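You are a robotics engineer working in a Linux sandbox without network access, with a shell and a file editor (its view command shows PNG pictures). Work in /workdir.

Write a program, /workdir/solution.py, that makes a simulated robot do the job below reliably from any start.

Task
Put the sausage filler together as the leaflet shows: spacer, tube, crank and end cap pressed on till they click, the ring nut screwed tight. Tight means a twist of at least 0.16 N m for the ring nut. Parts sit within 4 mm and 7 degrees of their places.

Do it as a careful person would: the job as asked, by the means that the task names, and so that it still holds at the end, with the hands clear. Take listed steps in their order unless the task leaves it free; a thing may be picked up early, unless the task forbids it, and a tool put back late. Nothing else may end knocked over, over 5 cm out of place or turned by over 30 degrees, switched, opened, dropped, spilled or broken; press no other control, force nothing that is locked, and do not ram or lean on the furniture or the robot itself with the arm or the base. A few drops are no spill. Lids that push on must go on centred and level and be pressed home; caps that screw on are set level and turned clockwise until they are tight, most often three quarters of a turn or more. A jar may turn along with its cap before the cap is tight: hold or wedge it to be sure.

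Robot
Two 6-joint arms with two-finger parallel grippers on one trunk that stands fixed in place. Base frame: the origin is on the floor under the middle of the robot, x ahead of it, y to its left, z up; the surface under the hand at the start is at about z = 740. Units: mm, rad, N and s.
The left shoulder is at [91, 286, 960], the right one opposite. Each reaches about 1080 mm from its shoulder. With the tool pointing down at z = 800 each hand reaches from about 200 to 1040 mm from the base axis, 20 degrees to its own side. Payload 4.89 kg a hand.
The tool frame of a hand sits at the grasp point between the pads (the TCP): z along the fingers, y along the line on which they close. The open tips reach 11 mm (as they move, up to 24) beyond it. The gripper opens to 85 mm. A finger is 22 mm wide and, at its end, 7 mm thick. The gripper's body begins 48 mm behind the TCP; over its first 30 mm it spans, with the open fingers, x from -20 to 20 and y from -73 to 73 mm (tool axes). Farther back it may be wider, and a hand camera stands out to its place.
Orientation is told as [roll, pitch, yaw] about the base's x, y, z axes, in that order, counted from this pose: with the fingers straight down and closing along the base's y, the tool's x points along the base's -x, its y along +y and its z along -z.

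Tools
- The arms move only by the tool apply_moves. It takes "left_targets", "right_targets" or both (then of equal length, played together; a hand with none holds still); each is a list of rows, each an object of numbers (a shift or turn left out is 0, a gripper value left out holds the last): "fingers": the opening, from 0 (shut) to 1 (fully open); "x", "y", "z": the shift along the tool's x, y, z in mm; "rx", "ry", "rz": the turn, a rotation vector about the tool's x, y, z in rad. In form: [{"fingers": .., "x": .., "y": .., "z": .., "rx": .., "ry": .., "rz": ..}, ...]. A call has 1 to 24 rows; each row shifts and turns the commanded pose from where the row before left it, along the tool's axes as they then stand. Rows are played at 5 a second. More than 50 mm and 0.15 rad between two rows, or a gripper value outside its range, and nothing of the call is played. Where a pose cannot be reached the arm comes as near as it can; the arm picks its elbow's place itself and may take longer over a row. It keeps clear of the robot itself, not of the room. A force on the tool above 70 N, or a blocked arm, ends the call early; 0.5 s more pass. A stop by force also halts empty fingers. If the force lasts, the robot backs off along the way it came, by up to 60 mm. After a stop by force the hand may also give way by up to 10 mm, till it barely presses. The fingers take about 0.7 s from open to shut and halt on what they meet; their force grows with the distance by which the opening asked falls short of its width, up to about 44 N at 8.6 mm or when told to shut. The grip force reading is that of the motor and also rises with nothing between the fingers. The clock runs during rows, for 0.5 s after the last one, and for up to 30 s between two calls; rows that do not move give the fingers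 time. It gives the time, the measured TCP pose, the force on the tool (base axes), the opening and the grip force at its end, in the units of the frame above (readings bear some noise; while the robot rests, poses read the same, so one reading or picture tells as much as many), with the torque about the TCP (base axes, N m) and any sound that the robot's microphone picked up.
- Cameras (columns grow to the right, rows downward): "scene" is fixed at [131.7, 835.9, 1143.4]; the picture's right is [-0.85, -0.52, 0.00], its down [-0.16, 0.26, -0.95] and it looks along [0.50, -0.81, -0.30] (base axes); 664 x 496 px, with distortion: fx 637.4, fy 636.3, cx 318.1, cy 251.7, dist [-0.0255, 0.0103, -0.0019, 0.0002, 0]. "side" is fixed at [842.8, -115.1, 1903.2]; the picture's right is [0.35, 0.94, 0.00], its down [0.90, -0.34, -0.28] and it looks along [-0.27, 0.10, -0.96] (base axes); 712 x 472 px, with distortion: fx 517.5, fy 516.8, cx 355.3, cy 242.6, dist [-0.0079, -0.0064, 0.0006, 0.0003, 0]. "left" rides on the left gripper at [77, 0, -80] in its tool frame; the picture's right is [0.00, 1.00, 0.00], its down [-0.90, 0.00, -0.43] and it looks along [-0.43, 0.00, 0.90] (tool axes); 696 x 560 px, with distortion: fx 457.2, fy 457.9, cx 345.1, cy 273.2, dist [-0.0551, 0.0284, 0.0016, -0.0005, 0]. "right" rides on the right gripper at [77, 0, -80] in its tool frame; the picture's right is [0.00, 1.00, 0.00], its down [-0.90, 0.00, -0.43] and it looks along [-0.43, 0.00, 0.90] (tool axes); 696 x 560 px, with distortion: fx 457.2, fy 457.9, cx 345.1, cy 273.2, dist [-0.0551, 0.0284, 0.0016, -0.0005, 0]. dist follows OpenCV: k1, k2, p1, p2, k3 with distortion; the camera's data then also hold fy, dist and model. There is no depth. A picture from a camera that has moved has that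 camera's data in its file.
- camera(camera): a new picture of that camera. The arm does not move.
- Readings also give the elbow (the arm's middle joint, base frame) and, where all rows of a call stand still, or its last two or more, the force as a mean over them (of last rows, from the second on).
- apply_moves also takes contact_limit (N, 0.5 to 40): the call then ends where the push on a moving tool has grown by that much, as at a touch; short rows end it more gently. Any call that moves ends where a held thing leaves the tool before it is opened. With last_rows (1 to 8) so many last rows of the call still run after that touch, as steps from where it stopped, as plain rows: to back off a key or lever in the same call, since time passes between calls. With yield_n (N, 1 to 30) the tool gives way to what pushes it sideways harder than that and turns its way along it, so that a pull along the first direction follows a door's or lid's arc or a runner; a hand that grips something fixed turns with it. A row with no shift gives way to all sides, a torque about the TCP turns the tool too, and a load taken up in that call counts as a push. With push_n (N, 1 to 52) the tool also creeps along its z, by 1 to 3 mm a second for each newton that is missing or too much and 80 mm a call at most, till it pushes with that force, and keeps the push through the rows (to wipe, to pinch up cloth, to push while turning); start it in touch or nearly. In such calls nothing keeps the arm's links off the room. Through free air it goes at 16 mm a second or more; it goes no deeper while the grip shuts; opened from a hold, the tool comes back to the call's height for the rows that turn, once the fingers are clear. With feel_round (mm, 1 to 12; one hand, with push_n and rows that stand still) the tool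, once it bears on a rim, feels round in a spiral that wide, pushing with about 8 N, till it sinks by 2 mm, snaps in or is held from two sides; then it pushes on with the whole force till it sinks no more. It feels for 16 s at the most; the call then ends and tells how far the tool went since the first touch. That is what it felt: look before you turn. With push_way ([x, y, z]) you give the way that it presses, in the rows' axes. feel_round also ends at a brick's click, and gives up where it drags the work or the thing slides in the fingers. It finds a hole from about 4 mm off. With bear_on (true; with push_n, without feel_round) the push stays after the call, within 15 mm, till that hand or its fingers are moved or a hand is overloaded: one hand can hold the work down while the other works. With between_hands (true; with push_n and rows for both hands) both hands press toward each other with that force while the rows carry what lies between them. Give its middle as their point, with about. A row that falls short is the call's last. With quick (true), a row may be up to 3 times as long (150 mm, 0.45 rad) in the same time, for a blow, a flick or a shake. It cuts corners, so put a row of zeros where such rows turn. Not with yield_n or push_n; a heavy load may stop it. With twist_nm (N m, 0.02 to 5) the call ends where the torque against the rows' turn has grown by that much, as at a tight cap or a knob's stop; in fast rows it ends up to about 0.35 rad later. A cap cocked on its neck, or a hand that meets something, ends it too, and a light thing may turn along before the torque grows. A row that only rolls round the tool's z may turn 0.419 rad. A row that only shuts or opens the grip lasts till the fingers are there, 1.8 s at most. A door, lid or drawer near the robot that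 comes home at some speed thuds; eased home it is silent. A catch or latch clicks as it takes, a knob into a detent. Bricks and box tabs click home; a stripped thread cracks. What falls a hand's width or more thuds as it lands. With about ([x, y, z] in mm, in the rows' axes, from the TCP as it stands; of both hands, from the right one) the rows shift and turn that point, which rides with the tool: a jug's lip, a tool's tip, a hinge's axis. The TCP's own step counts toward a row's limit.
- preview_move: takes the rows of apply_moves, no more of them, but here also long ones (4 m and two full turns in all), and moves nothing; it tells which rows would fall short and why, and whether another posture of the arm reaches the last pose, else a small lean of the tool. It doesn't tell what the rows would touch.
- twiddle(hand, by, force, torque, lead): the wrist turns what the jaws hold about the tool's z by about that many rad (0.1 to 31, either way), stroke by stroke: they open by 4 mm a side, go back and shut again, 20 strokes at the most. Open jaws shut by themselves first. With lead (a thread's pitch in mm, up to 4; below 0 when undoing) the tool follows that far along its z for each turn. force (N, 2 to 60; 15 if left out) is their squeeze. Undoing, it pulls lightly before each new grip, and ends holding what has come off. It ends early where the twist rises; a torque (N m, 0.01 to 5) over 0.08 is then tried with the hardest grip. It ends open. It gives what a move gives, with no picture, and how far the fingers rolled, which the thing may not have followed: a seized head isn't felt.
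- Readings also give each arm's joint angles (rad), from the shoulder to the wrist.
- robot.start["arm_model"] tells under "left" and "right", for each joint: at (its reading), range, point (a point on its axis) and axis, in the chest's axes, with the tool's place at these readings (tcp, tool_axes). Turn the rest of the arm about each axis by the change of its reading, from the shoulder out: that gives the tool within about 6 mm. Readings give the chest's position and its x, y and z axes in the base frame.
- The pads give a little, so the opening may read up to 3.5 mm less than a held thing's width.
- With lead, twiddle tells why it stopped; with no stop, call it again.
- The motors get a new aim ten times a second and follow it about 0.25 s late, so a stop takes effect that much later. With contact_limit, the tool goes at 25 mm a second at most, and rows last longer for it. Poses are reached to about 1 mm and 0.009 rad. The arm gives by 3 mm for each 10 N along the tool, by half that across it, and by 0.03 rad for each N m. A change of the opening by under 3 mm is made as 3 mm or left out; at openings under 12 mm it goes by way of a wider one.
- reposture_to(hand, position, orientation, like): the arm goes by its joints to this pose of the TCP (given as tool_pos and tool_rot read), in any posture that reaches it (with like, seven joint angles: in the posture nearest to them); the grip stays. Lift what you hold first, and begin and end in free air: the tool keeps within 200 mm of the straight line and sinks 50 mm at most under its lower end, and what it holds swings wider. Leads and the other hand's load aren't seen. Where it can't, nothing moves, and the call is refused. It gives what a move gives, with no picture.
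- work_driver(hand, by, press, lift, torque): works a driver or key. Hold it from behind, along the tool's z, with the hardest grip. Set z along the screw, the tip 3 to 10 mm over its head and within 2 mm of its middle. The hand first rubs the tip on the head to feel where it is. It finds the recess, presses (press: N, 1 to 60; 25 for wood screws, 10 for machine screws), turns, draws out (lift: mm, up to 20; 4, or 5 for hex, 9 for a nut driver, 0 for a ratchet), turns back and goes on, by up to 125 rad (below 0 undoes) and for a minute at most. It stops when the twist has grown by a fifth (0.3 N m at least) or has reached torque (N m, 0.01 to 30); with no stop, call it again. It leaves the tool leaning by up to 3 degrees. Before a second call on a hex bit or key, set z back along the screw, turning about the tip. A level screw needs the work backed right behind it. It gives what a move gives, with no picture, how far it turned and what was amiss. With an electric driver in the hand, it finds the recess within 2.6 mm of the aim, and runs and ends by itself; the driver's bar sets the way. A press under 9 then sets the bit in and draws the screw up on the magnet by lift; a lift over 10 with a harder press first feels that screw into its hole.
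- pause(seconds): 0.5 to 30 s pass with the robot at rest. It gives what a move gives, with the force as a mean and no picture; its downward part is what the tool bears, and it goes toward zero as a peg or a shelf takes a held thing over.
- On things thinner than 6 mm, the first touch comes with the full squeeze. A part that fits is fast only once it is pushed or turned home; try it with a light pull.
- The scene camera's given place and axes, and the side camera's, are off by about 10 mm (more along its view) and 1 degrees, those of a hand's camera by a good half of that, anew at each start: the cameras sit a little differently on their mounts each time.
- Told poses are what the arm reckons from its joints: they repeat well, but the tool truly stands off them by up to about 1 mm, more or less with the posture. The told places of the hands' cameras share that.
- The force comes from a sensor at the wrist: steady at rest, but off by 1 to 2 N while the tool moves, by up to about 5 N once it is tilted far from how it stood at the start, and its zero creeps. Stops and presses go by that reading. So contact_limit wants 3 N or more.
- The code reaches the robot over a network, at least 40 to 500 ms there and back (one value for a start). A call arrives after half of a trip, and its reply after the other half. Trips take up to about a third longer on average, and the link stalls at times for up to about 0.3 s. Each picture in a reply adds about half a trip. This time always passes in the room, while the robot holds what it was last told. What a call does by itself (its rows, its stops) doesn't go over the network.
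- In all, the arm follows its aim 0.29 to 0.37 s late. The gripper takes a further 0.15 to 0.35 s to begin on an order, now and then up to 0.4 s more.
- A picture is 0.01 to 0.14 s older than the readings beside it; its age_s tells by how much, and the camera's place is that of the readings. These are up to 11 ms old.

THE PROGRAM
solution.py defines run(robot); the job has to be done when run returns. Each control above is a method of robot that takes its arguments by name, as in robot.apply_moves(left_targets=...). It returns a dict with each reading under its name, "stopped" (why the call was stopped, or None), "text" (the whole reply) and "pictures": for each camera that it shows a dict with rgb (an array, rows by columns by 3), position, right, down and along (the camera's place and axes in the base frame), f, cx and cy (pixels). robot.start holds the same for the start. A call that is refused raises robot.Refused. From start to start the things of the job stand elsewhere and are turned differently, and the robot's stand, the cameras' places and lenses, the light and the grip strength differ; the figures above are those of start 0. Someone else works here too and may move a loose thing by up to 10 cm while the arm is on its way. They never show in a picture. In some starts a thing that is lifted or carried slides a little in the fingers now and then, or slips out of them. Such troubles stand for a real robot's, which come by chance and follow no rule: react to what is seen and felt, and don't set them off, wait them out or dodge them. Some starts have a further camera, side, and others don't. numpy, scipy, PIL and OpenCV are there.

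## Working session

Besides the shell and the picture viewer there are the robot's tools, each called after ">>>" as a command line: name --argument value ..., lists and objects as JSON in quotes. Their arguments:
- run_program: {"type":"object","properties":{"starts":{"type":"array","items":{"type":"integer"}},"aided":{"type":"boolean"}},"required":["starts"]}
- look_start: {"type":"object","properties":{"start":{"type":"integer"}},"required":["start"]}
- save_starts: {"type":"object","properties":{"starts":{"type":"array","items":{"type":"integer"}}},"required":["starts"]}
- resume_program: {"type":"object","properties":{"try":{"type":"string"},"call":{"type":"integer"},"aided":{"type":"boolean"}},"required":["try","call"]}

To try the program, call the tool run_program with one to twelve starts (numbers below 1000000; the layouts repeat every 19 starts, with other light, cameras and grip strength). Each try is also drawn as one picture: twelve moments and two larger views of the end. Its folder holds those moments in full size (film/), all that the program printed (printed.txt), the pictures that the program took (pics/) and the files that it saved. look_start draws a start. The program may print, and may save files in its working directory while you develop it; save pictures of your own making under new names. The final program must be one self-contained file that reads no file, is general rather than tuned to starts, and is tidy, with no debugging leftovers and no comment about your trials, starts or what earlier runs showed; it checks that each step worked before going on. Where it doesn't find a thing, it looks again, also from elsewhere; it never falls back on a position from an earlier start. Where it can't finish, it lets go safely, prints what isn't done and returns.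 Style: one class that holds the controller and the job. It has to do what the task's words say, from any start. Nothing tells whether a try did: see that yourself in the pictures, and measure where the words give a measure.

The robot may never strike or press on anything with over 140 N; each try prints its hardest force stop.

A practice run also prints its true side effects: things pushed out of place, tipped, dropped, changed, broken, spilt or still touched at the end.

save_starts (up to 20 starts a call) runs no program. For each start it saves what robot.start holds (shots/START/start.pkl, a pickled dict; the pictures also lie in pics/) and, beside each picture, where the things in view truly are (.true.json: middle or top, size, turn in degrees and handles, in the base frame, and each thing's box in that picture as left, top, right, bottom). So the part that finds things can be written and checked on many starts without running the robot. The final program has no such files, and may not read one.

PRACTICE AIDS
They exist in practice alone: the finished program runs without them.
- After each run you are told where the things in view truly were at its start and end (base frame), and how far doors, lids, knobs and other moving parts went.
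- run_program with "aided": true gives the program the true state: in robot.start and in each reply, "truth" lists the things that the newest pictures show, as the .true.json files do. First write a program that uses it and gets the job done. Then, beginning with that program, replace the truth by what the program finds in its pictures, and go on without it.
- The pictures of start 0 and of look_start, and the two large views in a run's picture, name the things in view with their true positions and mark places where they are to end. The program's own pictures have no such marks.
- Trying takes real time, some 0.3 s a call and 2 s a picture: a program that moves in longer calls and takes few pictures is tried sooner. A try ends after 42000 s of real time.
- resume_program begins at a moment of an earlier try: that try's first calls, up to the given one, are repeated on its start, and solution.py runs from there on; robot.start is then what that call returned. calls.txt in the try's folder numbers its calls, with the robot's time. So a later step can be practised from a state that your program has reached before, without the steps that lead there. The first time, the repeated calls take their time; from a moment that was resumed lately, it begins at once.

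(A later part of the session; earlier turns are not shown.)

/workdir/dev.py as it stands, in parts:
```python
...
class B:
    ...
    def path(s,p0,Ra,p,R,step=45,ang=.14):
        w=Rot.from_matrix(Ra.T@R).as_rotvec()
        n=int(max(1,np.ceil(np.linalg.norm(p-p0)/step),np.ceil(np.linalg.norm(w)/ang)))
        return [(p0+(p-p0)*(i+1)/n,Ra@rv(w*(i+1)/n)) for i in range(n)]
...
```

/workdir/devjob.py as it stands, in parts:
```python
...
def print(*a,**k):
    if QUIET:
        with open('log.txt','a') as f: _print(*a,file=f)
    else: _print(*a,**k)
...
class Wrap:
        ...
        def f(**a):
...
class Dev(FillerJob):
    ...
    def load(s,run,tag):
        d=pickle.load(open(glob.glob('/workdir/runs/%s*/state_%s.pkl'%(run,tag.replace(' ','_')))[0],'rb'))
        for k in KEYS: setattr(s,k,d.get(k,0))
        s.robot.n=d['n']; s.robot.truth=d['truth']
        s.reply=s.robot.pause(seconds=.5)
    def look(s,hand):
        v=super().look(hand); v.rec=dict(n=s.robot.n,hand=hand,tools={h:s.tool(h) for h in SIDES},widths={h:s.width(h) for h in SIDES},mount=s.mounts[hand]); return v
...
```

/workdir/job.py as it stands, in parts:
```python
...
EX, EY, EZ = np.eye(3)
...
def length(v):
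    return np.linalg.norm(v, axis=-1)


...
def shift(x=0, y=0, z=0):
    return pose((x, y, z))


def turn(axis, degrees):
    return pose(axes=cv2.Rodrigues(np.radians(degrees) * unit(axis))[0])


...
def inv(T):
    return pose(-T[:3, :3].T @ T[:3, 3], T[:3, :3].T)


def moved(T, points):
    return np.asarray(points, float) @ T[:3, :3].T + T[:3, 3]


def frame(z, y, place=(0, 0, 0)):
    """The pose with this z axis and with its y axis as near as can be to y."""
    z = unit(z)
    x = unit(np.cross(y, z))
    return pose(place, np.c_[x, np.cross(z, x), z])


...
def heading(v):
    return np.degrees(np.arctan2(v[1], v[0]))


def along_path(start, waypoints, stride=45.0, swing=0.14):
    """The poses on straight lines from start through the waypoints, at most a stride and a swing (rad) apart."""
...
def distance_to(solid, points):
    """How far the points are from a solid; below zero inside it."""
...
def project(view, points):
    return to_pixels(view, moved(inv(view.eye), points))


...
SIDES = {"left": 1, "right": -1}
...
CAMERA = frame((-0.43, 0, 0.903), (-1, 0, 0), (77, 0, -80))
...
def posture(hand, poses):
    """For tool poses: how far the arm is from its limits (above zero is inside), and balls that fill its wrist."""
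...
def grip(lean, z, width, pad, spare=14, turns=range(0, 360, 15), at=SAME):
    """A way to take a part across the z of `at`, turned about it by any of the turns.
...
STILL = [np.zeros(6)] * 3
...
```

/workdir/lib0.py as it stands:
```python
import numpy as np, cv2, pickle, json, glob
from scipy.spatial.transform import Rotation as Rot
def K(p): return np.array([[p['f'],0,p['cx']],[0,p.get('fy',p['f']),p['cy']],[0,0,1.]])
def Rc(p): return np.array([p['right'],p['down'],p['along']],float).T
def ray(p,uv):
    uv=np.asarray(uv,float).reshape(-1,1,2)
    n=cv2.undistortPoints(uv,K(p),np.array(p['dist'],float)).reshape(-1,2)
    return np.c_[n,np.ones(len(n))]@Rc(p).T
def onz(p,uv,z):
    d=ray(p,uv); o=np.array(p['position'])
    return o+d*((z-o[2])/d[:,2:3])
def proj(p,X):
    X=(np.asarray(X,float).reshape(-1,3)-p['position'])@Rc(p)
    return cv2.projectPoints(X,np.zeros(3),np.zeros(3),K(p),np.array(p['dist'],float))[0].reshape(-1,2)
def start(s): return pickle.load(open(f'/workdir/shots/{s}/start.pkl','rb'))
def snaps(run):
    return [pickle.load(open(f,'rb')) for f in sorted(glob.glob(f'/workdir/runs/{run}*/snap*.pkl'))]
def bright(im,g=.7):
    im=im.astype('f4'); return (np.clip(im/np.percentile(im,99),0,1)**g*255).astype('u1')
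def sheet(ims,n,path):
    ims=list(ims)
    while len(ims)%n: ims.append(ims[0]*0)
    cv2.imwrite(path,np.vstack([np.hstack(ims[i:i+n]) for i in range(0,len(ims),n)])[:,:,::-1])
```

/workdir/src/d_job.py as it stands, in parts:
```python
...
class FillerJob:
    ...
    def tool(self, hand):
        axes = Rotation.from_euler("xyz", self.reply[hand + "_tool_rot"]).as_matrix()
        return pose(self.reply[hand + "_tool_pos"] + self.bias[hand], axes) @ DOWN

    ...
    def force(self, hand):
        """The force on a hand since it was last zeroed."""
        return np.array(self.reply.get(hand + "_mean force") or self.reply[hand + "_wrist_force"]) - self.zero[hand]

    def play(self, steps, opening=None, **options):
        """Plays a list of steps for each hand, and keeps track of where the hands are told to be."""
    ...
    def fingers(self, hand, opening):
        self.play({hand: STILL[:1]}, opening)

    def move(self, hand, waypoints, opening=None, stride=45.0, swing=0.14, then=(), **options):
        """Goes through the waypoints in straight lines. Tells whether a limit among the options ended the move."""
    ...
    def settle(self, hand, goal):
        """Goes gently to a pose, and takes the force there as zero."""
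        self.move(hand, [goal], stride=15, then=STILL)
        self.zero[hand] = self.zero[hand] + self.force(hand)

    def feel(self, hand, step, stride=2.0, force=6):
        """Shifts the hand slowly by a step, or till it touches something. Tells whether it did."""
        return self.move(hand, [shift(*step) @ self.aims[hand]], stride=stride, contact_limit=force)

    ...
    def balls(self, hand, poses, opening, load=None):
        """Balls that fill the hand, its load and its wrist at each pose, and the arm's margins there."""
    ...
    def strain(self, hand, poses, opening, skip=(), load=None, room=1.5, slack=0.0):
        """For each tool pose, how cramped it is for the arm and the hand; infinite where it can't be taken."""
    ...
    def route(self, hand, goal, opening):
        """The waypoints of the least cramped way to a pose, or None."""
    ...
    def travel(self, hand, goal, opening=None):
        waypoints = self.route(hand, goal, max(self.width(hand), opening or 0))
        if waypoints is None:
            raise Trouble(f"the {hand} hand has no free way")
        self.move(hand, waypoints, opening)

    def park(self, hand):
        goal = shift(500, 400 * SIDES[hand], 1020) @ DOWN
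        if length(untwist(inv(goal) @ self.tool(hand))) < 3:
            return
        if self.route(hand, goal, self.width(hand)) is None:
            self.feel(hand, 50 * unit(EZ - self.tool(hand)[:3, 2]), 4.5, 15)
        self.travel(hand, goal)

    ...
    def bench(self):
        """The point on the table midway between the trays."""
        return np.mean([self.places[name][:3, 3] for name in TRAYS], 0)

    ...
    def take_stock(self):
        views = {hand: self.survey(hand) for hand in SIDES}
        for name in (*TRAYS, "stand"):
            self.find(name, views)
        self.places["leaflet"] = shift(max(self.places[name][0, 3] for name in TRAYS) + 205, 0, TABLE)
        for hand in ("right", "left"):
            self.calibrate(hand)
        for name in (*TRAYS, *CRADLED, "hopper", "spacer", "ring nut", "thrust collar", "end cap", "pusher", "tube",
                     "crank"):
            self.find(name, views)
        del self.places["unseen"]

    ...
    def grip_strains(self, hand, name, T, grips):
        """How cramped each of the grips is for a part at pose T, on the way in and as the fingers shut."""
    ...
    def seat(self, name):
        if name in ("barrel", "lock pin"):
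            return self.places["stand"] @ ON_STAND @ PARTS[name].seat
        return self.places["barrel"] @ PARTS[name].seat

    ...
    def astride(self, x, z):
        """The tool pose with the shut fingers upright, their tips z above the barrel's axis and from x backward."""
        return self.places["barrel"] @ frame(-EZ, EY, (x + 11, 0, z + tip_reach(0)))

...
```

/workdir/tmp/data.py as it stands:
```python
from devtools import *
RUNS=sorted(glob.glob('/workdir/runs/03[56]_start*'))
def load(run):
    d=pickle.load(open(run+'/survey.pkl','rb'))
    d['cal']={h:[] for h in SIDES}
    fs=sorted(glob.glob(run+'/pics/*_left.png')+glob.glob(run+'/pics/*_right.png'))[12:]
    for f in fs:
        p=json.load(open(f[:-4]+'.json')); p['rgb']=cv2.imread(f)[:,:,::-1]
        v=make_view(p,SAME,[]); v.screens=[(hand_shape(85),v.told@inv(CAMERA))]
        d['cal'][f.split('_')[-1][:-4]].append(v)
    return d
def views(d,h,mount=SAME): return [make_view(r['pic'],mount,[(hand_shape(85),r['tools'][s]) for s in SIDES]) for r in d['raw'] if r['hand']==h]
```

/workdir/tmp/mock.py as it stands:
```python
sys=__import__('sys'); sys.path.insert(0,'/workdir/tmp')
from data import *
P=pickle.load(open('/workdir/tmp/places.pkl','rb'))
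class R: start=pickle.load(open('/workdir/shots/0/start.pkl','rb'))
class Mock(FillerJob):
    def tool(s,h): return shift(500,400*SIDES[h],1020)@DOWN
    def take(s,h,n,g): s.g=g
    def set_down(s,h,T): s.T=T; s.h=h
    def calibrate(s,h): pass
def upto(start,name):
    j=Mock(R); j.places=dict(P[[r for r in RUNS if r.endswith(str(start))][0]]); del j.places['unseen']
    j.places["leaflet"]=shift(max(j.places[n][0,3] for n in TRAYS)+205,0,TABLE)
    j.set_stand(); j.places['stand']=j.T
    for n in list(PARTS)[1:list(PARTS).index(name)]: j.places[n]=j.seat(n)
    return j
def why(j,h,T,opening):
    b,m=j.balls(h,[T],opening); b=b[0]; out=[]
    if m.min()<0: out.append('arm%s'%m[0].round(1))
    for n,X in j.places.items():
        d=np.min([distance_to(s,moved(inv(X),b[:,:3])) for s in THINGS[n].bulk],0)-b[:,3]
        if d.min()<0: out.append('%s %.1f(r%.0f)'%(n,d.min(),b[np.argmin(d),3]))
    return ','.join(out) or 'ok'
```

```bash
cd /workdir; sed -n '/SET_STAND/,$p' runs/049_start82/log.txt | grep -v "fit[0-9]* stand share 0.[6-9]" | cut -c1-190 | head -50; echo ------; sed -n '/SET_STAND/,$p' runs/049_start75/log.txt | cut -c1-190 | head -24
```

```text
#43 t78 SET_STAND
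#43 t78 TAKE left stand
  fit077 stand share 0.47 d [ 0.66 -0.08  0.23] [-0.37 -0.28  0.06] mid [824.56 -45.16 790.23] swell 0.001 0.6s
  width 40.0
#51 t126 SET_DOWN left
  #52 t127.8 l 5  [733.8, 0.5, 872.1] F [-0.2, 0.6, 0.2] T [-0.06, 0.01, -0.01] w 0.0 stopped in row 5 (left hand): the held thing left the tool 
!! Trouble: the stand has slipped out of the fingers.
#52 t128 FIND stand
#52 t128 SURVEY left
  fit079 stand share 0.29 d [ -4.03 -16.4    3.6 ] [-0.43 -0.72  1.38] mid [823.64 -33.9  793.6 ] swell -0.000 0.3s
  found stand [821.92 -48.72 790.  ] z [0. 0. 1.]
  truth stand [822.0, -47.0, 790.0] yaw -100.0 tilt 0 [740.0, 840.0]
#62 t145 SET_STAND
#63 t151 TAKE right stand
  width 40.0
#71 t170 SET_DOWN right
  #76 t184.7 r 9 {'contact_limit': 4} [732.4, 1.2, 825.5] F [-0.6, 0.7, -23.3] T [-0.2, -0.03, 0.01] w 40.0 stopped in row 6 (right hand): CONTACT 
#76 t185 RELEASE right
#78 t189 CALIBRATE right
#90 t215 CALIBRATE left
== saved set_stand call 103 t 249.8
#103 t250 PUT_ON barrel
#104 t257 FETCH barrel
#104 t257 TAKE right barrel
  fit119 barrel share 0.89 d [ 0.26 -3.04 -0.71] [-0.06  0.12 -0.22] mid [ 934.46 -259.17  807.29] swell -0.000 0.1s
  fit120 barrel share 0.86 d [ 0.2   0.44 -1.27] [-0.06  0.06 -0.01] mid [ 934.66 -258.72  806.73] swell 0.003 0.2s
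  width 40.0
#112 t274 OFFER barrel
  fit121 barrel share 0.48 d [-1.61  0.59 -0.9 ] [-1.04  1.01  0.71] mid [760.09 -45.82 900.22] swell -0.001 0.1s
  fit122 barrel share 0.77 d [-4.33  0.39  1.2 ] [-1.39  2.15  0.09] mid [760.13 -45.21 896.72] swell -0.001 0.1s
  fit123 barrel share 0.72 d [-5.8  -0.01 -1.95] [0.31 2.19 0.37] mid [765.14 -56.54 899.25] swell -0.000 0.1s
  fit124 barrel share 0.62 d [-1.8   0.02  2.73] [0.23 0.35 0.31] mid [753.71 -36.71 897.86] swell -0.000 0.1s
  fit125 barrel share 0.62 d [-6.04  0.31 -2.75] [-0.44 10.82 -0.69] mid [767.87 -58.67 900.3 ] swell -0.000 0.1s
  fit126 barrel share 0.40 d [1.75 0.32 3.34] [-0.75 -1.86 -0.29] mid [749.62 -27.33 901.58] swell -0.000 0.1s
  fit127 filler share 0.84 d [-0.93 -1.23 -0.51] [-0.06 -0.04 -0.22] mid [732.46   0.99 789.  ] swell -0.000 0.2s
#119 t291 SLIDE barrel
  #120 t292.5 r 19 {'contact_limit': 6} [733.0, 6.4, 956.6] F [-1.5, -0.4, -3.7] T [0.08, -0.15, -0.14] w 39.7 stopped in row 5 (right hand): CONTACT 
  #122 t295.5 r 18 {'contact_limit': 6} [733.7, 6.5, 956.4] F [-1.2, 0.3, -3.1] T [-0.03, -0.14, -0.08] w 39.7 stopped in row 5 (right hand): CONTACT 
  #124 t298.5 r 18 {'contact_limit': 6} [732.5, 7.9, 956.4] F [-1.4, -0.1, -3.0] T [-0.03, -0.14, -0.1] w 39.7 stopped in row 4 (right hand): CONTACT 
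  #126 t301.5 r 18 {'contact_limit': 6} [733.4, 5.0, 956.5] F [-1.4, -0.6, -2.6] T [0.02, -0.1, -0.1] w 39.7 stopped in row 5 (right hand): CONTACT 
  #128 t304.5 r 18 {'contact_limit': 6} [731.6, 6.3, 956.5] F [-1.4, -0.3, -2.8] T [0.02, -0.22, -0.12] w 39.7 stopped in row 4 (right hand): CONTACT 
  #130 t307.5 r 19 {'contact_limit': 6} [734.0, 6.5, 956.5] F [-1.5, -0.3, -3.6] T [0.04, -0.18, -0.14] w 39.7 stopped in row 5 (right hand): CONTACT 
  #132 t310.7 r 18 {'contact_limit': 6} [731.2, 8.3, 956.4] F [-1.9, -0.2, -2.9] T [0.06, -0.19, -0.18] w 39.7 stopped in row 5 (right hand): CONTACT 
  #134 t313.9 r 18 {'contact_limit': 6} [731.5, 4.8, 956.6] F [-1.5, 0.0, -2.8] T [-0.02, -0.12, -0.09] w 39.7 stopped in row 5 (right hand): CONTACT 
  #136 t317.4 r 18 {'contact_limit': 6} [735.2, 4.8, 954.1] F [0.6, 1.3, -3.5] T [0.14, -0.35, -0.07] w 39.7 stopped in row 6 (right hand): CONTACT 
  #138 t320.4 r 17 {'contact_limit': 6} [735.2, 4.7, 953.9] F [0.3, 1.0, -3.5] T [0.1, -0.27, -0.06] w 39.7 stopped in row 5 (right hand): CONTACT 
  #140 t323.4 r 18 {'contact_limit': 6} [735.5, 5.6, 953.1] F [0.3, 1.6, -5.9] T [0.32, -0.4, -0.05] w 39.7 stopped in row 5 (right hand): CONTACT 
  #142 t326.4 r 18 {'contact_limit': 6} [734.0, 3.8, 956.2] F [-1.1, 0.0, -3.1] T [-0.02, -0.19, -0.11] w 39.7 stopped in row 4 (right hand): CONTACT 
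  #144 t331.2 r 17 {'contact_limit': 6} [734.0, 5.1, 932.5] F [-0.6, 1.0, -3.7] T [0.16, -0.28, -0.09] w 39.7 stopped in row 14 (right hand): CONTACT 
  #146 t334.6 r 6 {'contact_limit': 6} [734.0, 5.4, 928.3] F [0.0, 1.7, -3.2] T [0.2, -0.3, -0.05] w 39.7 stopped in row 6 (right hand): CONTACT 
------
#47 t109 SET_STAND
#47 t109 TAKE left stand
  fit087 stand share 0.80 d [0.07 0.71 0.15] [-0.14  0.09 -0.02] mid [800.89 -33.03 789.89] swell 0.000 0.3s
  fit088 stand share 0.75 d [-0.41 -0.84 -0.39] [0.12 0.09 0.02] mid [800.48 -33.86 789.61] swell 0.001 0.3s
  width 40.0
#56 t159 SET_DOWN left
!! Trouble: the left hand has no free way.
#56 t159 SET_DOWN left
  #60 t170.3 l 9 {'contact_limit': 4} [799.2, -34.8, 823.9] F [0.6, -0.2, -22.6] T [-0.09, 0.19, -0.01] w 40.0 stopped in row 7 (left hand): CONTACT 
#60 t170 RELEASE left
#62 t174 SET_STAND
#62 t174 TAKE left stand
  fit089 stand share 0.80 d [ 2.07 -0.1  -0.01] [-0.2   0.12 -0.03] mid [802.55 -33.97 789.99] swell 0.000 0.2s
  fit090 stand share 0.75 d [-0.49 -0.75 -0.44] [0.08 0.11 0.07] mid [802.06 -34.72 789.56] swell 0.002 0.3s
  width 40.0
#70 t190 SET_DOWN left
!! Trouble: the left hand has no free way.
#70 t190 SET_DOWN left
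  #74 t200.9 l 9 {'contact_limit': 4} [800.8, -34.9, 824.0] F [-0.4, -0.7, -22.2] T [0.11, 0.27, 0.08] w 40.0 stopped in row 7 (left hand): CONTACT 
#74 t201 RELEASE left
#76 t205 SET_STAND
#76 t205 TAKE left stand
  fit091 stand share 0.80 d [1.19 0.76 0.24] [-0.14  0.08  0.  ] mid [803.24 -33.95 790.24] swell 0.000 0.4s
  fit092 stand share 0.78 d [-0.28 -0.72 -0.26] [0.09 0.11 0.03] mid [802.97 -34.67 789.74] swell 0.001 0.8s
```

```bash
cd /workdir; ls -la --time-style=full-iso runs/049_start64/fit02[4-9].jpg runs/049_start64/calls.txt runs/049_start82/calls.txt runs/049_start66/fit001.jpg | cut -c25-; tail -3 runs/049_start64/calls.txt | cut -c1-200; free -m; sed -n '/PUT_ON crank/,/FIND end cap/p' runs/049_start70/log.txt | grep -v "^  fit\|spot" | sed -n '/OFFER crank/,$p' | cut -c1-200
```

```text
   793 1970-01-01 00:00:00.000000000 +0000 runs/049_start64/calls.txt
 51048 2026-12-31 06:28:38.642739633 +0000 runs/049_start64/fit024.jpg
 48265 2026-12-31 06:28:39.250033308 +0000 runs/049_start64/fit025.jpg
 46067 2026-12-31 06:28:39.852132068 +0000 runs/049_start64/fit026.jpg
     0 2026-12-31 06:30:39.009039834 +0000 runs/049_start64/fit027.jpg
 53655 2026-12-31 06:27:40.701719841 +0000 runs/049_start66/fit001.jpg
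  3844 1970-01-01 00:00:00.000000000 +0000 runs/049_start82/calls.txt
39 76.1 s camera
40 80.8 s apply_moves
41 81.1 s camera
               total        used        free      shared  buff/cache   available
Mem:            3984         306        3732          13         139        3678
Swap:              0           0           0
#408 t1009 OFFER crank
#415 t1027 SLIDE crank
  #416 t1031.1 r 17 {'contact_limit': 6} [659.3, -88.7, 874.5] F [-1.7, -3.6, -4.0] T [0.55, -0.23, -0.04] w 22.1 stopped in row 17 (right hand): CONTACT 
  gap 1.4
#416 t1031 RELEASE right
#418 t1034 PRESS_CRANK
  #423 t1051.4 l 14 {'contact_limit': 5} [664.2, -84.8, 886.9] F [-0.3, -0.3, 0.2] T [-0.07, -0.05, 0.02] w 12.7 stopped in row 14 (left hand): CONTACT 
  #426 t1057.3 l 7 {'contact_limit': 5} [663.3, -90.2, 884.6] F [-0.4, 2.0, 0.2] T [-0.1, -0.04, 0.01] w 6.0 stopped in row 7 (left hand): CONTACT 
#428 t1060 HOLD_AUGER 74.39089799831082 3
  #431 t1067.6 l 12 {'contact_limit': 6} [663.5, -90.2, 890.7] F [-0.6, 0.4, 2.2] T [0.0, -0.04, 0.04] w 0.0 stopped in row 12 (left hand): CONTACT 
  went 6.8
  #436 t1083.4 r 23 {'contact_limit': 5} [662.3, -105.1, 854.9] F [-3.2, -3.5, -3.5] T [0.61, -0.15, -0.46] w 17.2 stopped in row 21 (right hand): CONTACT 
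  #438 t1090.0 r 12 {'contact_limit': 16, 'last_rows': 3} [662.7, -123.7, 855.6] F [-2.9, -2.7, -3.8] T [0.59, -0.08, -0.41] w 17.2  
  #440 t1096.8 r 14 {'contact_limit': 24, 'last_rows': 3} [662.5, -122.0, 854.8] F [-3.5, -2.8, -3.5] T [0.57, -0.13, -0.48] w 16.4  {'heard': 'snap'}
== saved crank call 446 t 1109.2
#446 t1109 PUT_ON end cap
#447 t1113 FETCH end cap
#447 t1113 TAKE right end cap
  width 21.6
#455 t1130 OFFER end cap
#462 t1147 SLIDE end cap
  #463 t1150.0 r 10 {'contact_limit': 6} [660.9, -105.0, 875.1] F [-1.6, -3.6, -2.5] T [0.38, -0.17, -0.13] w 21.6 stopped in row 10 (right hand): CONTACT 
  gap 0.8
#463 t1150 RELEASE right
#465 t1153 PRESS_CAP
#467 t1162 HOLD_AUGER 49 12
  #470 t1169.0 l 12 {'contact_limit': 6} [664.7, -67.1, 901.8] F [0.5, 0.5, 1.1] T [-0.06, -0.03, 0.03] w 0.0 stopped in row 12 (left hand): CONTACT 
  went 4.7
#471 t1170 TOUCH right end cap 0
  #476 t1182.5 r 7 {'contact_limit': 6} [658.3, -121.6, 867.2] F [-1.9, -4.2, -2.5] T [0.51, -0.21, 0.01] w 0.0 stopped in row 7 (right hand): CONTACT 
  went 2.3
  #478 t1189.0 r 12 {'contact_limit': 16, 'last_rows': 3} [657.5, -140.0, 867.0] F [-1.6, -1.8, -2.9] T [0.46, -0.24, -0.08] w 0.0  
  #480 t1196.8 r 14 {'contact_limit': 24, 'last_rows': 3} [658.7, -139.6, 867.3] F [-1.3, -2.1, -2.6] T [0.46, -0.2, -0.05] w 0.0  {'heard': 'snap, pop'}
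!! Trouble: the end cap has not clicked.
#486 t1209 PUT_ON end cap
#488 t1218 CONFIRM end cap
#490 t1222 PRESS_CAP
#492 t1233 HOLD_AUGER 49 12
  #495 t1239.9 l 12 {'contact_limit': 6} [664.3, -67.1, 901.0] F [0.5, 1.0, 2.4] T [-0.03, -0.01, 0.02] w 0.0 stopped in row 12 (left hand): CONTACT 
  went 4.8
#496 t1241 TOUCH right end cap 0
  #497 t1246.5 r 16  [643.8, -167.9, 891.9] F [-1.6, -2.1, -2.3] T [0.45, -0.22, -0.06] w 85.3  {'heard': 'pop, thud'}
!! Trouble: the end cap is not there to be pushed.
#502 t1256 PUT_ON end cap
#504 t1267 CONFIRM end cap
#508 t1274 PRESS_CAP
#510 t1283 HOLD_AUGER 49 12
  #514 t1291.0 l 3 {'push_n': 50, 'bear_on': True} [664.8, -66.6, 893.6] F [-1.75, 0.94, 18.7] T [0.3, 0.13, 0.06] w 0.0  {'heard': 'thud'}
  went 10.1
#514 t1291 TOUCH right end cap 0
!! Trouble: the end cap is not there to be pushed.
#520 t1305 PUT_ON end cap
#522 t1316 CONFIRM end cap
!! Trouble: the end cap is not to be seen on the filler.
#526 t1324 FIND end cap
```

```bash
cd /workdir; sed -n '/PUT_ON end cap/,/OFFER end cap/p' runs/049_start74/log.txt | grep -v "spot" | cut -c1-200; cat > tmp/st.py <<'EOF'
sys=__import__('sys'); sys.path.insert(0,'/workdir/tmp')
from mock import *
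def restore(run,tag):
    d=pickle.load(open(glob.glob('/workdir/runs/%s*/state_%s.pkl'%(run,tag))[0],'rb'))
    j=FillerJob(R)
    for k in ('places','bias','aims','reply','fitted','loads','mounts'): setattr(j,k,d[k])
    j.truth=d['truth']; return j
def why2(j,h,T,opening,load=None):
    b,m=j.balls(h,[T],opening,load); b=b[0]; out=[]
    if m.min()<0: out.append('arm%s'%m[0].round(1))
    for n,X in j.places.items():
        d=np.min([distance_to(s,moved(inv(X),b[:,:3])) for s in THINGS[n].bulk],0)-b[:,3]
        if d.min()<0: out.append('%s %.1f(r%.0f)'%(n,d.min(),b[np.argmin(d),3]))
    return ','.join(out) or 'ok'
EOF
cat > tmp/t15.py <<'EOF'
from st import *
j=restore('049_start75','take_stock')
ys = [j.places[name][1, 3] for name in TRAYS]
goal = shift(max(j.bench()[0] - 120, 660), np.clip(0, ys[1] + 250, ys[0] - 250), TABLE) @ turn(EZ, -90)
grips = PARTS["stand"].grips
c=sum(j.grip_strains('left', "stand", T, grips) for T in (j.places["stand"], goal)); g=grips[np.argmin(c)]; print(c)
T=j.places.pop('stand'); load=Data(name='stand',pose=inv(g.tool),grip=g)
print(heading(T[:,0]),goal[:3,3])
for p in along_path(shift(z=12)@T@g.tool,[shift(z=12)@goal@g.tool],25,.2): print(p[:3,3],why2(j,'left',p,40,load))
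EOF
cd tmp; ../py t15.py
```

```text
#437 t1053 PUT_ON end cap
#438 t1058 FETCH end cap
#438 t1058 TAKE right end cap
  fit164 end cap share 0.83 d [ 0.94 -0.52 -0.34] [-0.32 -0.25  0.  ] mid [ 690.37 -376.18  752.66] swell -0.001 0.1s
  fit165 end cap share 0.77 d [-0.2   0.29 -0.84] [-0.31 -0.31  0.01] mid [ 690.17 -375.9   752.16] swell 0.001 0.1s
  #445 t1076.5 r 9 {'contact_limit': 7} [683.6, -366.9, 775.7] F [-0.4, 1.0, 1.5] T [-0.39, -0.12, -0.04] w 36.5 stopped in row 9 (right hand): CONTACT 
!! Trouble: the fingers did not get round the end cap.
#447 t1079 FIND end cap
#447 t1079 SURVEY right
#457 t1096 FIND_TUMBLED end cap right
  fit166 orange tray share 0.80 d [ 0.49 -0.42 -1.31] [-0.24  0.16  0.19] mid [ 843.77 -284.47  753.94] swell -0.000 0.5s
  fit167 end cap share 0.85 d [ 0.13  0.18 -1.24] [-0.08  0.12 -0.01] mid [ 690.85 -376.4   751.76] swell 0.001 0.1s
  found end cap [ 690.85 -376.4   753.  ] z [0. 0. 1.]
  truth end cap [691.0, -376.0, 753.0] yaw -60.0 tilt 0 [744.0, 762.0]
#465 t1114 PUT_ON end cap
#465 t1114 FETCH end cap
#465 t1114 TAKE right end cap
  fit168 end cap share 0.84 d [ 0.11 -0.65 -0.35] [0.16 0.02 0.  ] mid [ 690.96 -377.05  752.65] swell -0.001 0.1s
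  fit169 end cap share 0.77 d [-0.02  0.05 -0.57] [-0.21 -0.3   0.  ] mid [ 690.94 -377.    752.43] swell 0.000 0.1s
  #471 t1130.9 r 9 {'contact_limit': 7} [685.2, -368.8, 774.8] F [1.2, 1.4, 0.4] T [-0.25, -0.1, -0.02] w 35.7 stopped in row 9 (right hand): CONTACT 
!! Trouble: the fingers did not get round the end cap.
#473 t1134 FIND end cap
#473 t1134 SURVEY right
#483 t1150 FIND_TUMBLED end cap right
  fit170 orange tray share 0.70 d [-3.41 -0.42 -0.2 ] [-0.26 -0.04 -0.36] mid [ 840.36 -284.89  755.05] swell -0.000 0.3s
  fit171 end cap share 0.83 d [-0.15  0.01 -1.08] [ 0.05  0.31 -0.  ] mid [ 689.44 -375.7   751.92] swell 0.001 0.1s
  found end cap [ 689.44 -375.7   753.  ] z [0. 0. 1.]
  truth end cap [690.0, -375.0, 753.0] yaw -61.0 tilt 0 [744.0, 762.0]
#491 t1167 PUT_ON end cap
#491 t1167 FETCH end cap
#491 t1167 TAKE right end cap
  fit172 end cap share 0.83 d [ 0.8  -0.16 -0.3 ] [-0.14  0.26  0.01] mid [ 690.25 -375.87  752.7 ] swell -0.001 0.1s
  fit173 end cap share 0.83 d [-0.27 -0.11 -0.73] [ 0.04  0.24 -0.01] mid [ 689.98 -375.98  752.27] swell 0.001 0.1s
  width 21.7
#499 t1187 OFFER end cap
```

```bash
cd /workdir; cat > solution.py <<'EOF'
import sys; sys.path.insert(0,'/workdir')
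from devjob import *
def side(j,ims,tag):
    v=j.look('right'); p=moved(j.places['barrel'],(60,0,0))
    c=project(v,np.array([p]))[0]; r=42*v.f[0]/length(v.eye[:3,3]-p); size=400; k=size/2/r
    im=cv2.warpAffine(bright(v.image),np.array([[-k,0,size/2+k*c[0]],[0,-k,size/2+k*c[1]]]),(size,size),flags=cv2.INTER_CUBIC)
    cv2.putText(im,tag,(4,16),0,.55,(255,255,0),2); ims.append(im); j.robot.pause(seconds=.5)
    t=j.robot.truth; print(tag,[(n[:3],t[n]['centre'][1:],t[n]['tilt']) for n in ('barrel','auger','thrust collar','crank','end cap')])
def run(robot):
    j=Dev(robot); j.load('049_start70','crank'); j.robot.loud=True
    j.places['end cap']=j.seat('end cap'); j.fitted.append('end cap'); j.aims={h:j.tool(h) for h in SIDES}
    p=moved(j.places['barrel'],(60,0,0)); ims=[]
    j.park('right'); j.travel("left", j.astride(49, 80))
    for dip,b,d in ((15,20,230),(20,25,230),(25,30,230),(30,30,230),(35,35,230)):
        goal=shift(*p)@turn(EZ,b)@turn(EY,dip)@frame(EX,EZ)@shift(z=-d)@inv(CAMERA)
        w=j.route('right',goal,85); print(dip,w is not None)
        if w: j.move('right',w,85); break
    side(j,ims,'before')
    j.fingers("left", 0); j.settle("left", j.astride(49, 23)); j.feel("left", -18 * EZ, 1.5)
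    side(j,ims,'touch')
    j.play({"left": STILL}, push_n=50, bear_on=True)
    side(j,ims,'bear')
    for i in range(3):
        j.reply=j.robot.pause(seconds=4); print(j.reply['left_tool_pos'],j.force('left')); side(j,ims,'wait%d'%i)
    cv2.imwrite('strip.png',np.vstack([np.hstack(ims[:3]),np.hstack(ims[3:])])[:,:,::-1])
EOF
./py -c "import solution"
```

```text
(no output)
```

>>> resume_program --try "049_start70" --call 465 --aided true

```text
start 70: the program ran to its end; ended at 1196 s after 23 calls; force stops 0; side effects: sf washer is still touched; sf crank is still touched; picture: runs/050_start70/film.png
truly, at the start (base frame, mm): filler stand middle [550.0, -39.0, 790.0], turned -100.0 degrees; filler barrel middle [747.0, -249.0, 807.0], turned -89.0 degrees; lock pin middle [541.0, 282.0, 763.0], turned -92.0 degrees; feed auger middle [740.0, 326.0, 767.0], turned -2.0 degrees; thrust collar middle [580.0, -392.0, 749.0], turned -93.0 degrees; feed hopper middle [736.0, -470.0, 764.0], turned 179.0 degrees; meat pusher middle [587.0, -485.0, 785.0], turned 98.0 degrees; star spacer middle [635.0, 373.0, 752.0], turned 0.0 degrees; sausage tube middle [661.0, 307.0, 761.0], turned 74.0 degrees; ring nut middle [546.0, 366.0, 759.0], turned 134.0 degrees; hand crank middle [658.0, -224.0, 756.0], turned 96.0 degrees; end cap middle [602.0, -268.0, 753.0], turned -52.0 degrees; orange tray middle [657.0, -305.0, 755.0], turned -90.0 degrees; green tray middle [636.0, 339.0, 754.0], turned -92.0 degrees
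truly, at the end (base frame, mm): filler stand middle [662.0, -2.0, 790.0], turned -90.0 degrees; filler barrel middle [662.0, -9.0, 875.0], turned -88.0 degrees; lock pin middle [654.0, -3.0, 823.0], turned -90.0 degrees; feed auger middle [662.0, -23.0, 867.0], turned 11.0 degrees; thrust collar middle [663.0, -59.0, 863.0], turned 11.0 degrees; feed hopper middle [736.0, -470.0, 764.0], turned 179.0 degrees; meat pusher middle [587.0, -485.0, 785.0], turned 98.0 degrees; star spacer middle [662.0, 38.0, 872.0], turned 178.0 degrees; sausage tube middle [662.0, 76.0, 874.0], turned -3.0 degrees; ring nut middle [662.0, 38.0, 872.0], turned -3.0 degrees; hand crank middle [662.0, -91.0, 825.0], turned 120.0 degrees; end cap middle [663.0, -89.0, 861.0], turned -170.0 degrees; orange tray middle [657.0, -305.0, 755.0], turned -90.0 degrees; sausage filler leaflet middle [976.0, -81.0, 873.0], turned -93.0 degrees; pressure plate middle [627.0, -274.0, 557.0], turned 90.0 degrees; teal tray middle [722.0, -274.0, 539.0], turned 90.0 degrees
```

```bash
cd /workdir; cut -c1-230 runs/050_start70/log.txt | grep -v "  #.* r "
```

```text
  #449 t1163.0 l 20  [663.5, -65.2, 971.7] F [-0.1, 1.1, 0.5] T [-0.15, -0.02, 0.03] w 0.0  
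15 True
before [('bar', [-6.0, 875.0], 90), ('aug', [-19.0, 867.0], 90), ('thr', [-55.0, 866.0], 90), ('cra', [-91.0, 831.0], 90), ('end', [-85.0, 867.0], 90)]
  #453 t1168.8 l 1  [663.4, -65.4, 971.9] F [-0.29, 0.34, -0.28] T [-0.02, -0.04, 0.03] w 0.0  
  #454 t1170.9 l 7  [663.5, -65.7, 914.3] F [0.04, 0.8, -0.12] T [-0.13, 0.01, 0.03] w 0.0  
  #455 t1174.1 l 12 {'contact_limit': 6} [663.4, -65.6, 901.8] F [-0.2, 0.6, 1.3] T [-0.07, -0.01, 0.01] w 0.0 stopped in row 12 (left hand): CONTACT 
touch [('bar', [-6.0, 875.0], 90), ('aug', [-20.0, 867.0], 90), ('thr', [-55.0, 866.0], 90), ('cra', [-91.0, 831.0], 90), ('end', [-85.0, 867.0], 90)]
  #458 t1176.8 l 3 {'push_n': 50, 'bear_on': True} [663.7, -68.8, 899.3] F [-2.76, -2.76, 18.52] T [0.0, 0.05, 0.04] w 0.0  
bear [('bar', [-9.0, 875.0], 87), ('aug', [-23.0, 867.0], 95), ('thr', [-58.0, 863.0], 95), ('cra', [-91.0, 826.0], 95), ('end', [-88.0, 862.0], 95)]
[663.4, -69.7, 898.4] [-6.49 -6.4  47.28]
wait0 [('bar', [-9.0, 875.0], 86), ('aug', [-23.0, 867.0], 95), ('thr', [-59.0, 863.0], 95), ('cra', [-91.0, 825.0], 95), ('end', [-89.0, 861.0], 95)]
[663.5, -69.7, 898.4] [-6.37 -6.51 47.17]
wait1 [('bar', [-9.0, 875.0], 86), ('aug', [-23.0, 867.0], 95), ('thr', [-59.0, 863.0], 95), ('cra', [-91.0, 825.0], 95), ('end', [-89.0, 861.0], 95)]
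[663.6, -69.8, 898.4] [-6.66 -5.45 47.73]
wait2 [('bar', [-9.0, 875.0], 86), ('aug', [-23.0, 867.0], 95), ('thr', [-59.0, 863.0], 95), ('cra', [-91.0, 825.0], 95), ('end', [-89.0, 861.0], 95)]
```

View /workdir/runs/050_start70/strip.png

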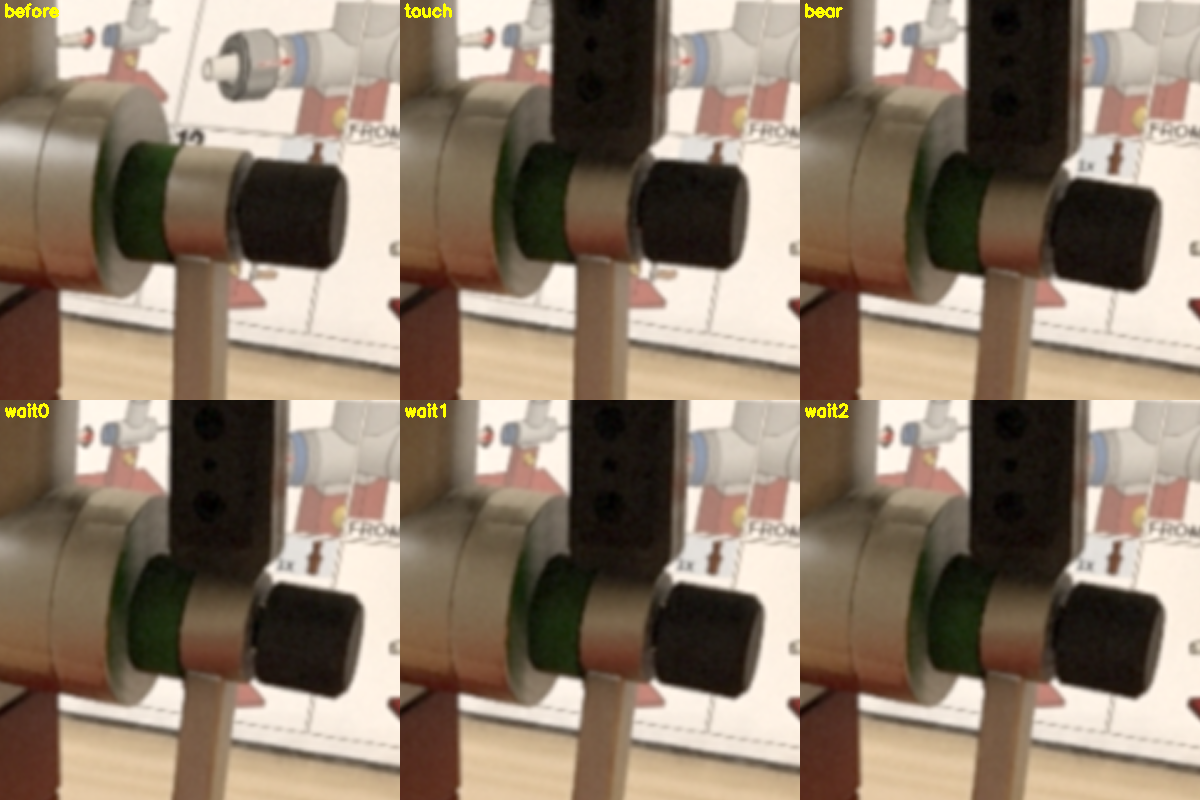

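```bash
cd /workdir; cat py; cat > tmp/t16.py <<'EOF'
sys=__import__('sys'); sys.path.insert(0,'/workdir/tmp')
from st import *
j=restore('049_start66','tube'); load=j.loads.get('left'); print(j.loads.keys())
j=restore('049_start66','spacer'); print(j.places['tube'][:3,2],j.places['tube'][:3,3])
for st in (25,29,37,19):
    m=upto(st,'end cap'); B=m.places['barrel']
    print(st,[posture('left',[B@grip(l,0,0,(8,0),at=shift(49,0,z))[0].tool for z in (12,80)])[0].min(1).round(1) for l in (0,10,15,20,25)])
EOF
./py tmp/t16.py; sed -i '1i sys=__import__("sys"); sys.path.insert(0,"/workdir/tmp")' tmp/t15.py; ./py tmp/t15.py;  sed -n '/PUT_ON tube/,$p' runs/049_start66/log.txt | cut -c1-190 | head -24
```

```text
#!/bin/sh
PYTHONPATH=/workdir:$PYTHONPATH exec python "$@"
dict_keys(['left'])
[ 0.97  0.13 -0.19] [703.66 476.58 764.13]
25 [array([1.1, 0.8]), array([0.6, 0.3]), array([0.4, 0.1]), array([ 0.1, -0.2]), array([-0.1, -0.4])]
29 [array([2.6, 2.2]), array([2.1, 1.8]), array([1.9, 1.5]), array([1.7, 1.3]), array([1.4, 1.1])]
37 [array([1.1, 0.8]), array([0.6, 0.2]), array([ 0.3, -0. ]), array([ 0. , -0.3]), array([-0.2, -0.5])]
19 [array([2. , 1.7]), array([1.5, 1.2]), array([1.3, 0.9]), array([1. , 0.7]), array([0.8, 0.4])]
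[2.48 2.52 4.2  3.34  inf 3.11 2.46  inf]
-3.7360909090410277 [682.38 -63.37 740.  ]
[784.75 -37.17 833.76] arm[ 2.1 12.2 17.5  7.  -0. ]
[770.13 -40.7  833.79] arm[ 2.4 11.8 17.   7.  -0.5]
[755.5  -44.24 833.83] ok
[740.88 -47.77 833.86] ok
[726.25 -51.31 833.89] ok
[711.63 -54.84 833.93] ok
[697.   -58.38 833.96] ok
[682.38 -61.92 833.99] ok
#194 t406 PUT_ON tube
#195 t410 FETCH tube
#195 t410 TAKE left tube
  fit138 tube share 0.85 d [ 0.5  -0.33 -0.49] [ 0.02 -0.09  0.08] mid [741.11 481.35 756.39] swell -0.001 0.1s
  fit139 tube share 0.83 d [-0.57  0.6  -1.39] [-0.02  0.01  0.02] mid [740.54 481.94 755.48] swell 0.004 0.2s
  width 26.7
#204 t433 OFFER tube
!! Trouble: the left hand has no free way to the barrel.
#204 t433 PUT_ON tube
#204 t433 OFFER tube
!! Trouble: the left hand has no free way to the barrel.
#204 t433 SET_DOWN left
  #208 t444.5 l 9 {'contact_limit': 4} [732.1, 486.2, 774.5] F [0.0, -0.1, 0.4] T [-0.09, 0.04, 0.05] w 26.7 stopped in row 7 (left hand): CONTACT 
#208 t444 RELEASE left
#210 t447 PUT_ON tube
#210 t447 FETCH tube
#210 t447 TAKE left tube
  fit140 tube share 0.85 d [ 0.47 -0.11 -0.46] [ 0.07 -0.23  0.37] mid [741.02 481.83 756.42] swell -0.001 0.1s
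  fit141 tube share 0.84 d [-0.36  0.33 -0.93] [ 0.01 -0.03  0.08] mid [740.66 482.17 755.95] swell 0.002 0.1s
  width 26.7
#218 t463 OFFER tube
!! Trouble: the left hand has no free way to the barrel.
#218 t463 PUT_ON tube
#218 t463 OFFER tube
```

```bash
cd /workdir; cat > tmp/t16.py <<'EOF'
sys=__import__('sys'); sys.path.insert(0,'/workdir/tmp')
from st import *
j=restore('049_start66','tube'); load=j.loads['left']; T=j.tool('left')
print(T[:3,3],T[:3,2],T[:3,0],posture('left',[T])[0],why2(j,'left',T,26,load))
name='tube'; part=PARTS[name]
tool_at=lambda gap,roll: j.seat(name)@turn(EZ,roll)@shift(z=gap)@inv(load.pose)
rolls=range(0,360,10); costs=sum(j.strain('left',[tool_at(g,r) for r in rolls],26,slack=2) for g in (3,39)); G=tool_at(39,rolls[np.argmin(costs)])
print(G[:3,3],G[:3,2],G[:3,0],posture('left',[G])[0],j.route('left',G,26) is not None)
for via in ([],[shift(650,300,1000)@DOWN]):
    print([why2(j,'left',p,26,load) for p in along_path(T,[shift(z=200)@T,*via,shift(z=100)@G,G],45,.3)])
EOF
./py tmp/t16.py
```

```text
[731.92 486.53 819.22] [-0.12 -0.38 -0.92] [ 0.97  0.16 -0.19] [[ 3.09 10.74 20.31  6.55  0.38]] ok
[649.78 107.79 878.94] [ 0.64 -0.01 -0.77] [ 0.01  1.   -0.01] [[6.09 6.24 6.96 6.75 6.76]] False
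['ok', 'ok', 'ok', 'ok', 'ok', 'arm[ 2.8 11.2 18.6  6.3 -0.4]', 'arm[ 3.5 10.1 16.9  6.1 -0.1]', 'ok', 'ok', 'ok', 'ok', 'ok', 'ok', 'ok', 'ok', 'ok', 'ok']
['ok', 'ok', 'ok', 'ok', 'ok', 'arm[ 2.5 11.6 19.2  6.5 -0.4]', 'ok', 'ok', 'ok', 'ok', 'ok', 'ok', 'ok', 'ok', 'ok', 'ok', 'ok', 'ok', 'ok', 'ok', 'ok', 'ok', 'ok', 'ok']
```

```bash
cd /workdir && ls && cat build.sh && wc -l src/*.py job.py && cat tmp/launch.py && cat solution.py
```

```text
__pycache__
brief.py
build.sh
dev.py
devjob.py
devtools.py
dims.py
ed.py
exp_chaos.py
exp_drop.py
fits.py
job.py
kin.py
lib0.py
meas.py
pics
py
runs
shapes0.py
shots
solution.py
src
start0
tmp
topview.py
vis.py
#!/bin/sh
cd /workdir && cat src/a_geometry.py src/b_pictures.py src/c_models.py src/d_job.py > job.py
   215 src/a_geometry.py
   274 src/b_pictures.py
   239 src/c_models.py
   866 src/d_job.py
  1594 job.py
  3188 total
import sys; sys.path.insert(0,'/workdir')
from devjob import *
def run(robot): Dev(robot).run()
import sys; sys.path.insert(0,'/workdir')
from devjob import *
def side(j,ims,tag):
    v=j.look('right'); p=moved(j.places['barrel'],(60,0,0))
    c=project(v,np.array([p]))[0]; r=42*v.f[0]/length(v.eye[:3,3]-p); size=400; k=size/2/r
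    im=cv2.warpAffine(bright(v.image),np.array([[-k,0,size/2+k*c[0]],[0,-k,size/2+k*c[1]]]),(size,size),flags=cv2.INTER_CUBIC)
    cv2.putText(im,tag,(4,16),0,.55,(255,255,0),2); ims.append(im); j.robot.pause(seconds=.5)
    t=j.robot.truth; print(tag,[(n[:3],t[n]['centre'][1:],t[n]['tilt']) for n in ('barrel','auger','thrust collar','crank','end cap')])
def run(robot):
    j=Dev(robot); j.load('049_start70','crank'); j.robot.loud=True
    j.places['end cap']=j.seat('end cap'); j.fitted.append('end cap'); j.aims={h:j.tool(h) for h in SIDES}
    p=moved(j.places['barrel'],(60,0,0)); ims=[]
    j.park('right'); j.travel("left", j.astride(49, 80))
    for dip,b,d in ((15,20,230),(20,25,230),(25,30,230),(30,30,230),(35,35,230)):
        goal=shift(*p)@turn(EZ,b)@turn(EY,dip)@frame(EX,EZ)@shift(z=-d)@inv(CAMERA)
        w=j.route('right',goal,85); print(dip,w is not None)
        if w: j.move('right',w,85); break
    side(j,ims,'before')
    j.fingers("left", 0); j.settle("left", j.astride(49, 23)); j.feel("left", -18 * EZ, 1.5)
    side(j,ims,'touch')
    j.play({"left": STILL}, push_n=50, bear_on=True)
    side(j,ims,'bear')
    for i in range(3):
        j.reply=j.robot.pause(seconds=4); print(j.reply['left_tool_pos'],j.force('left')); side(j,ims,'wait%d'%i)
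    cv2.imwrite('strip.png',np.vstack([np.hstack(ims[:3]),np.hstack(ims[3:])])[:,:,::-1])
```

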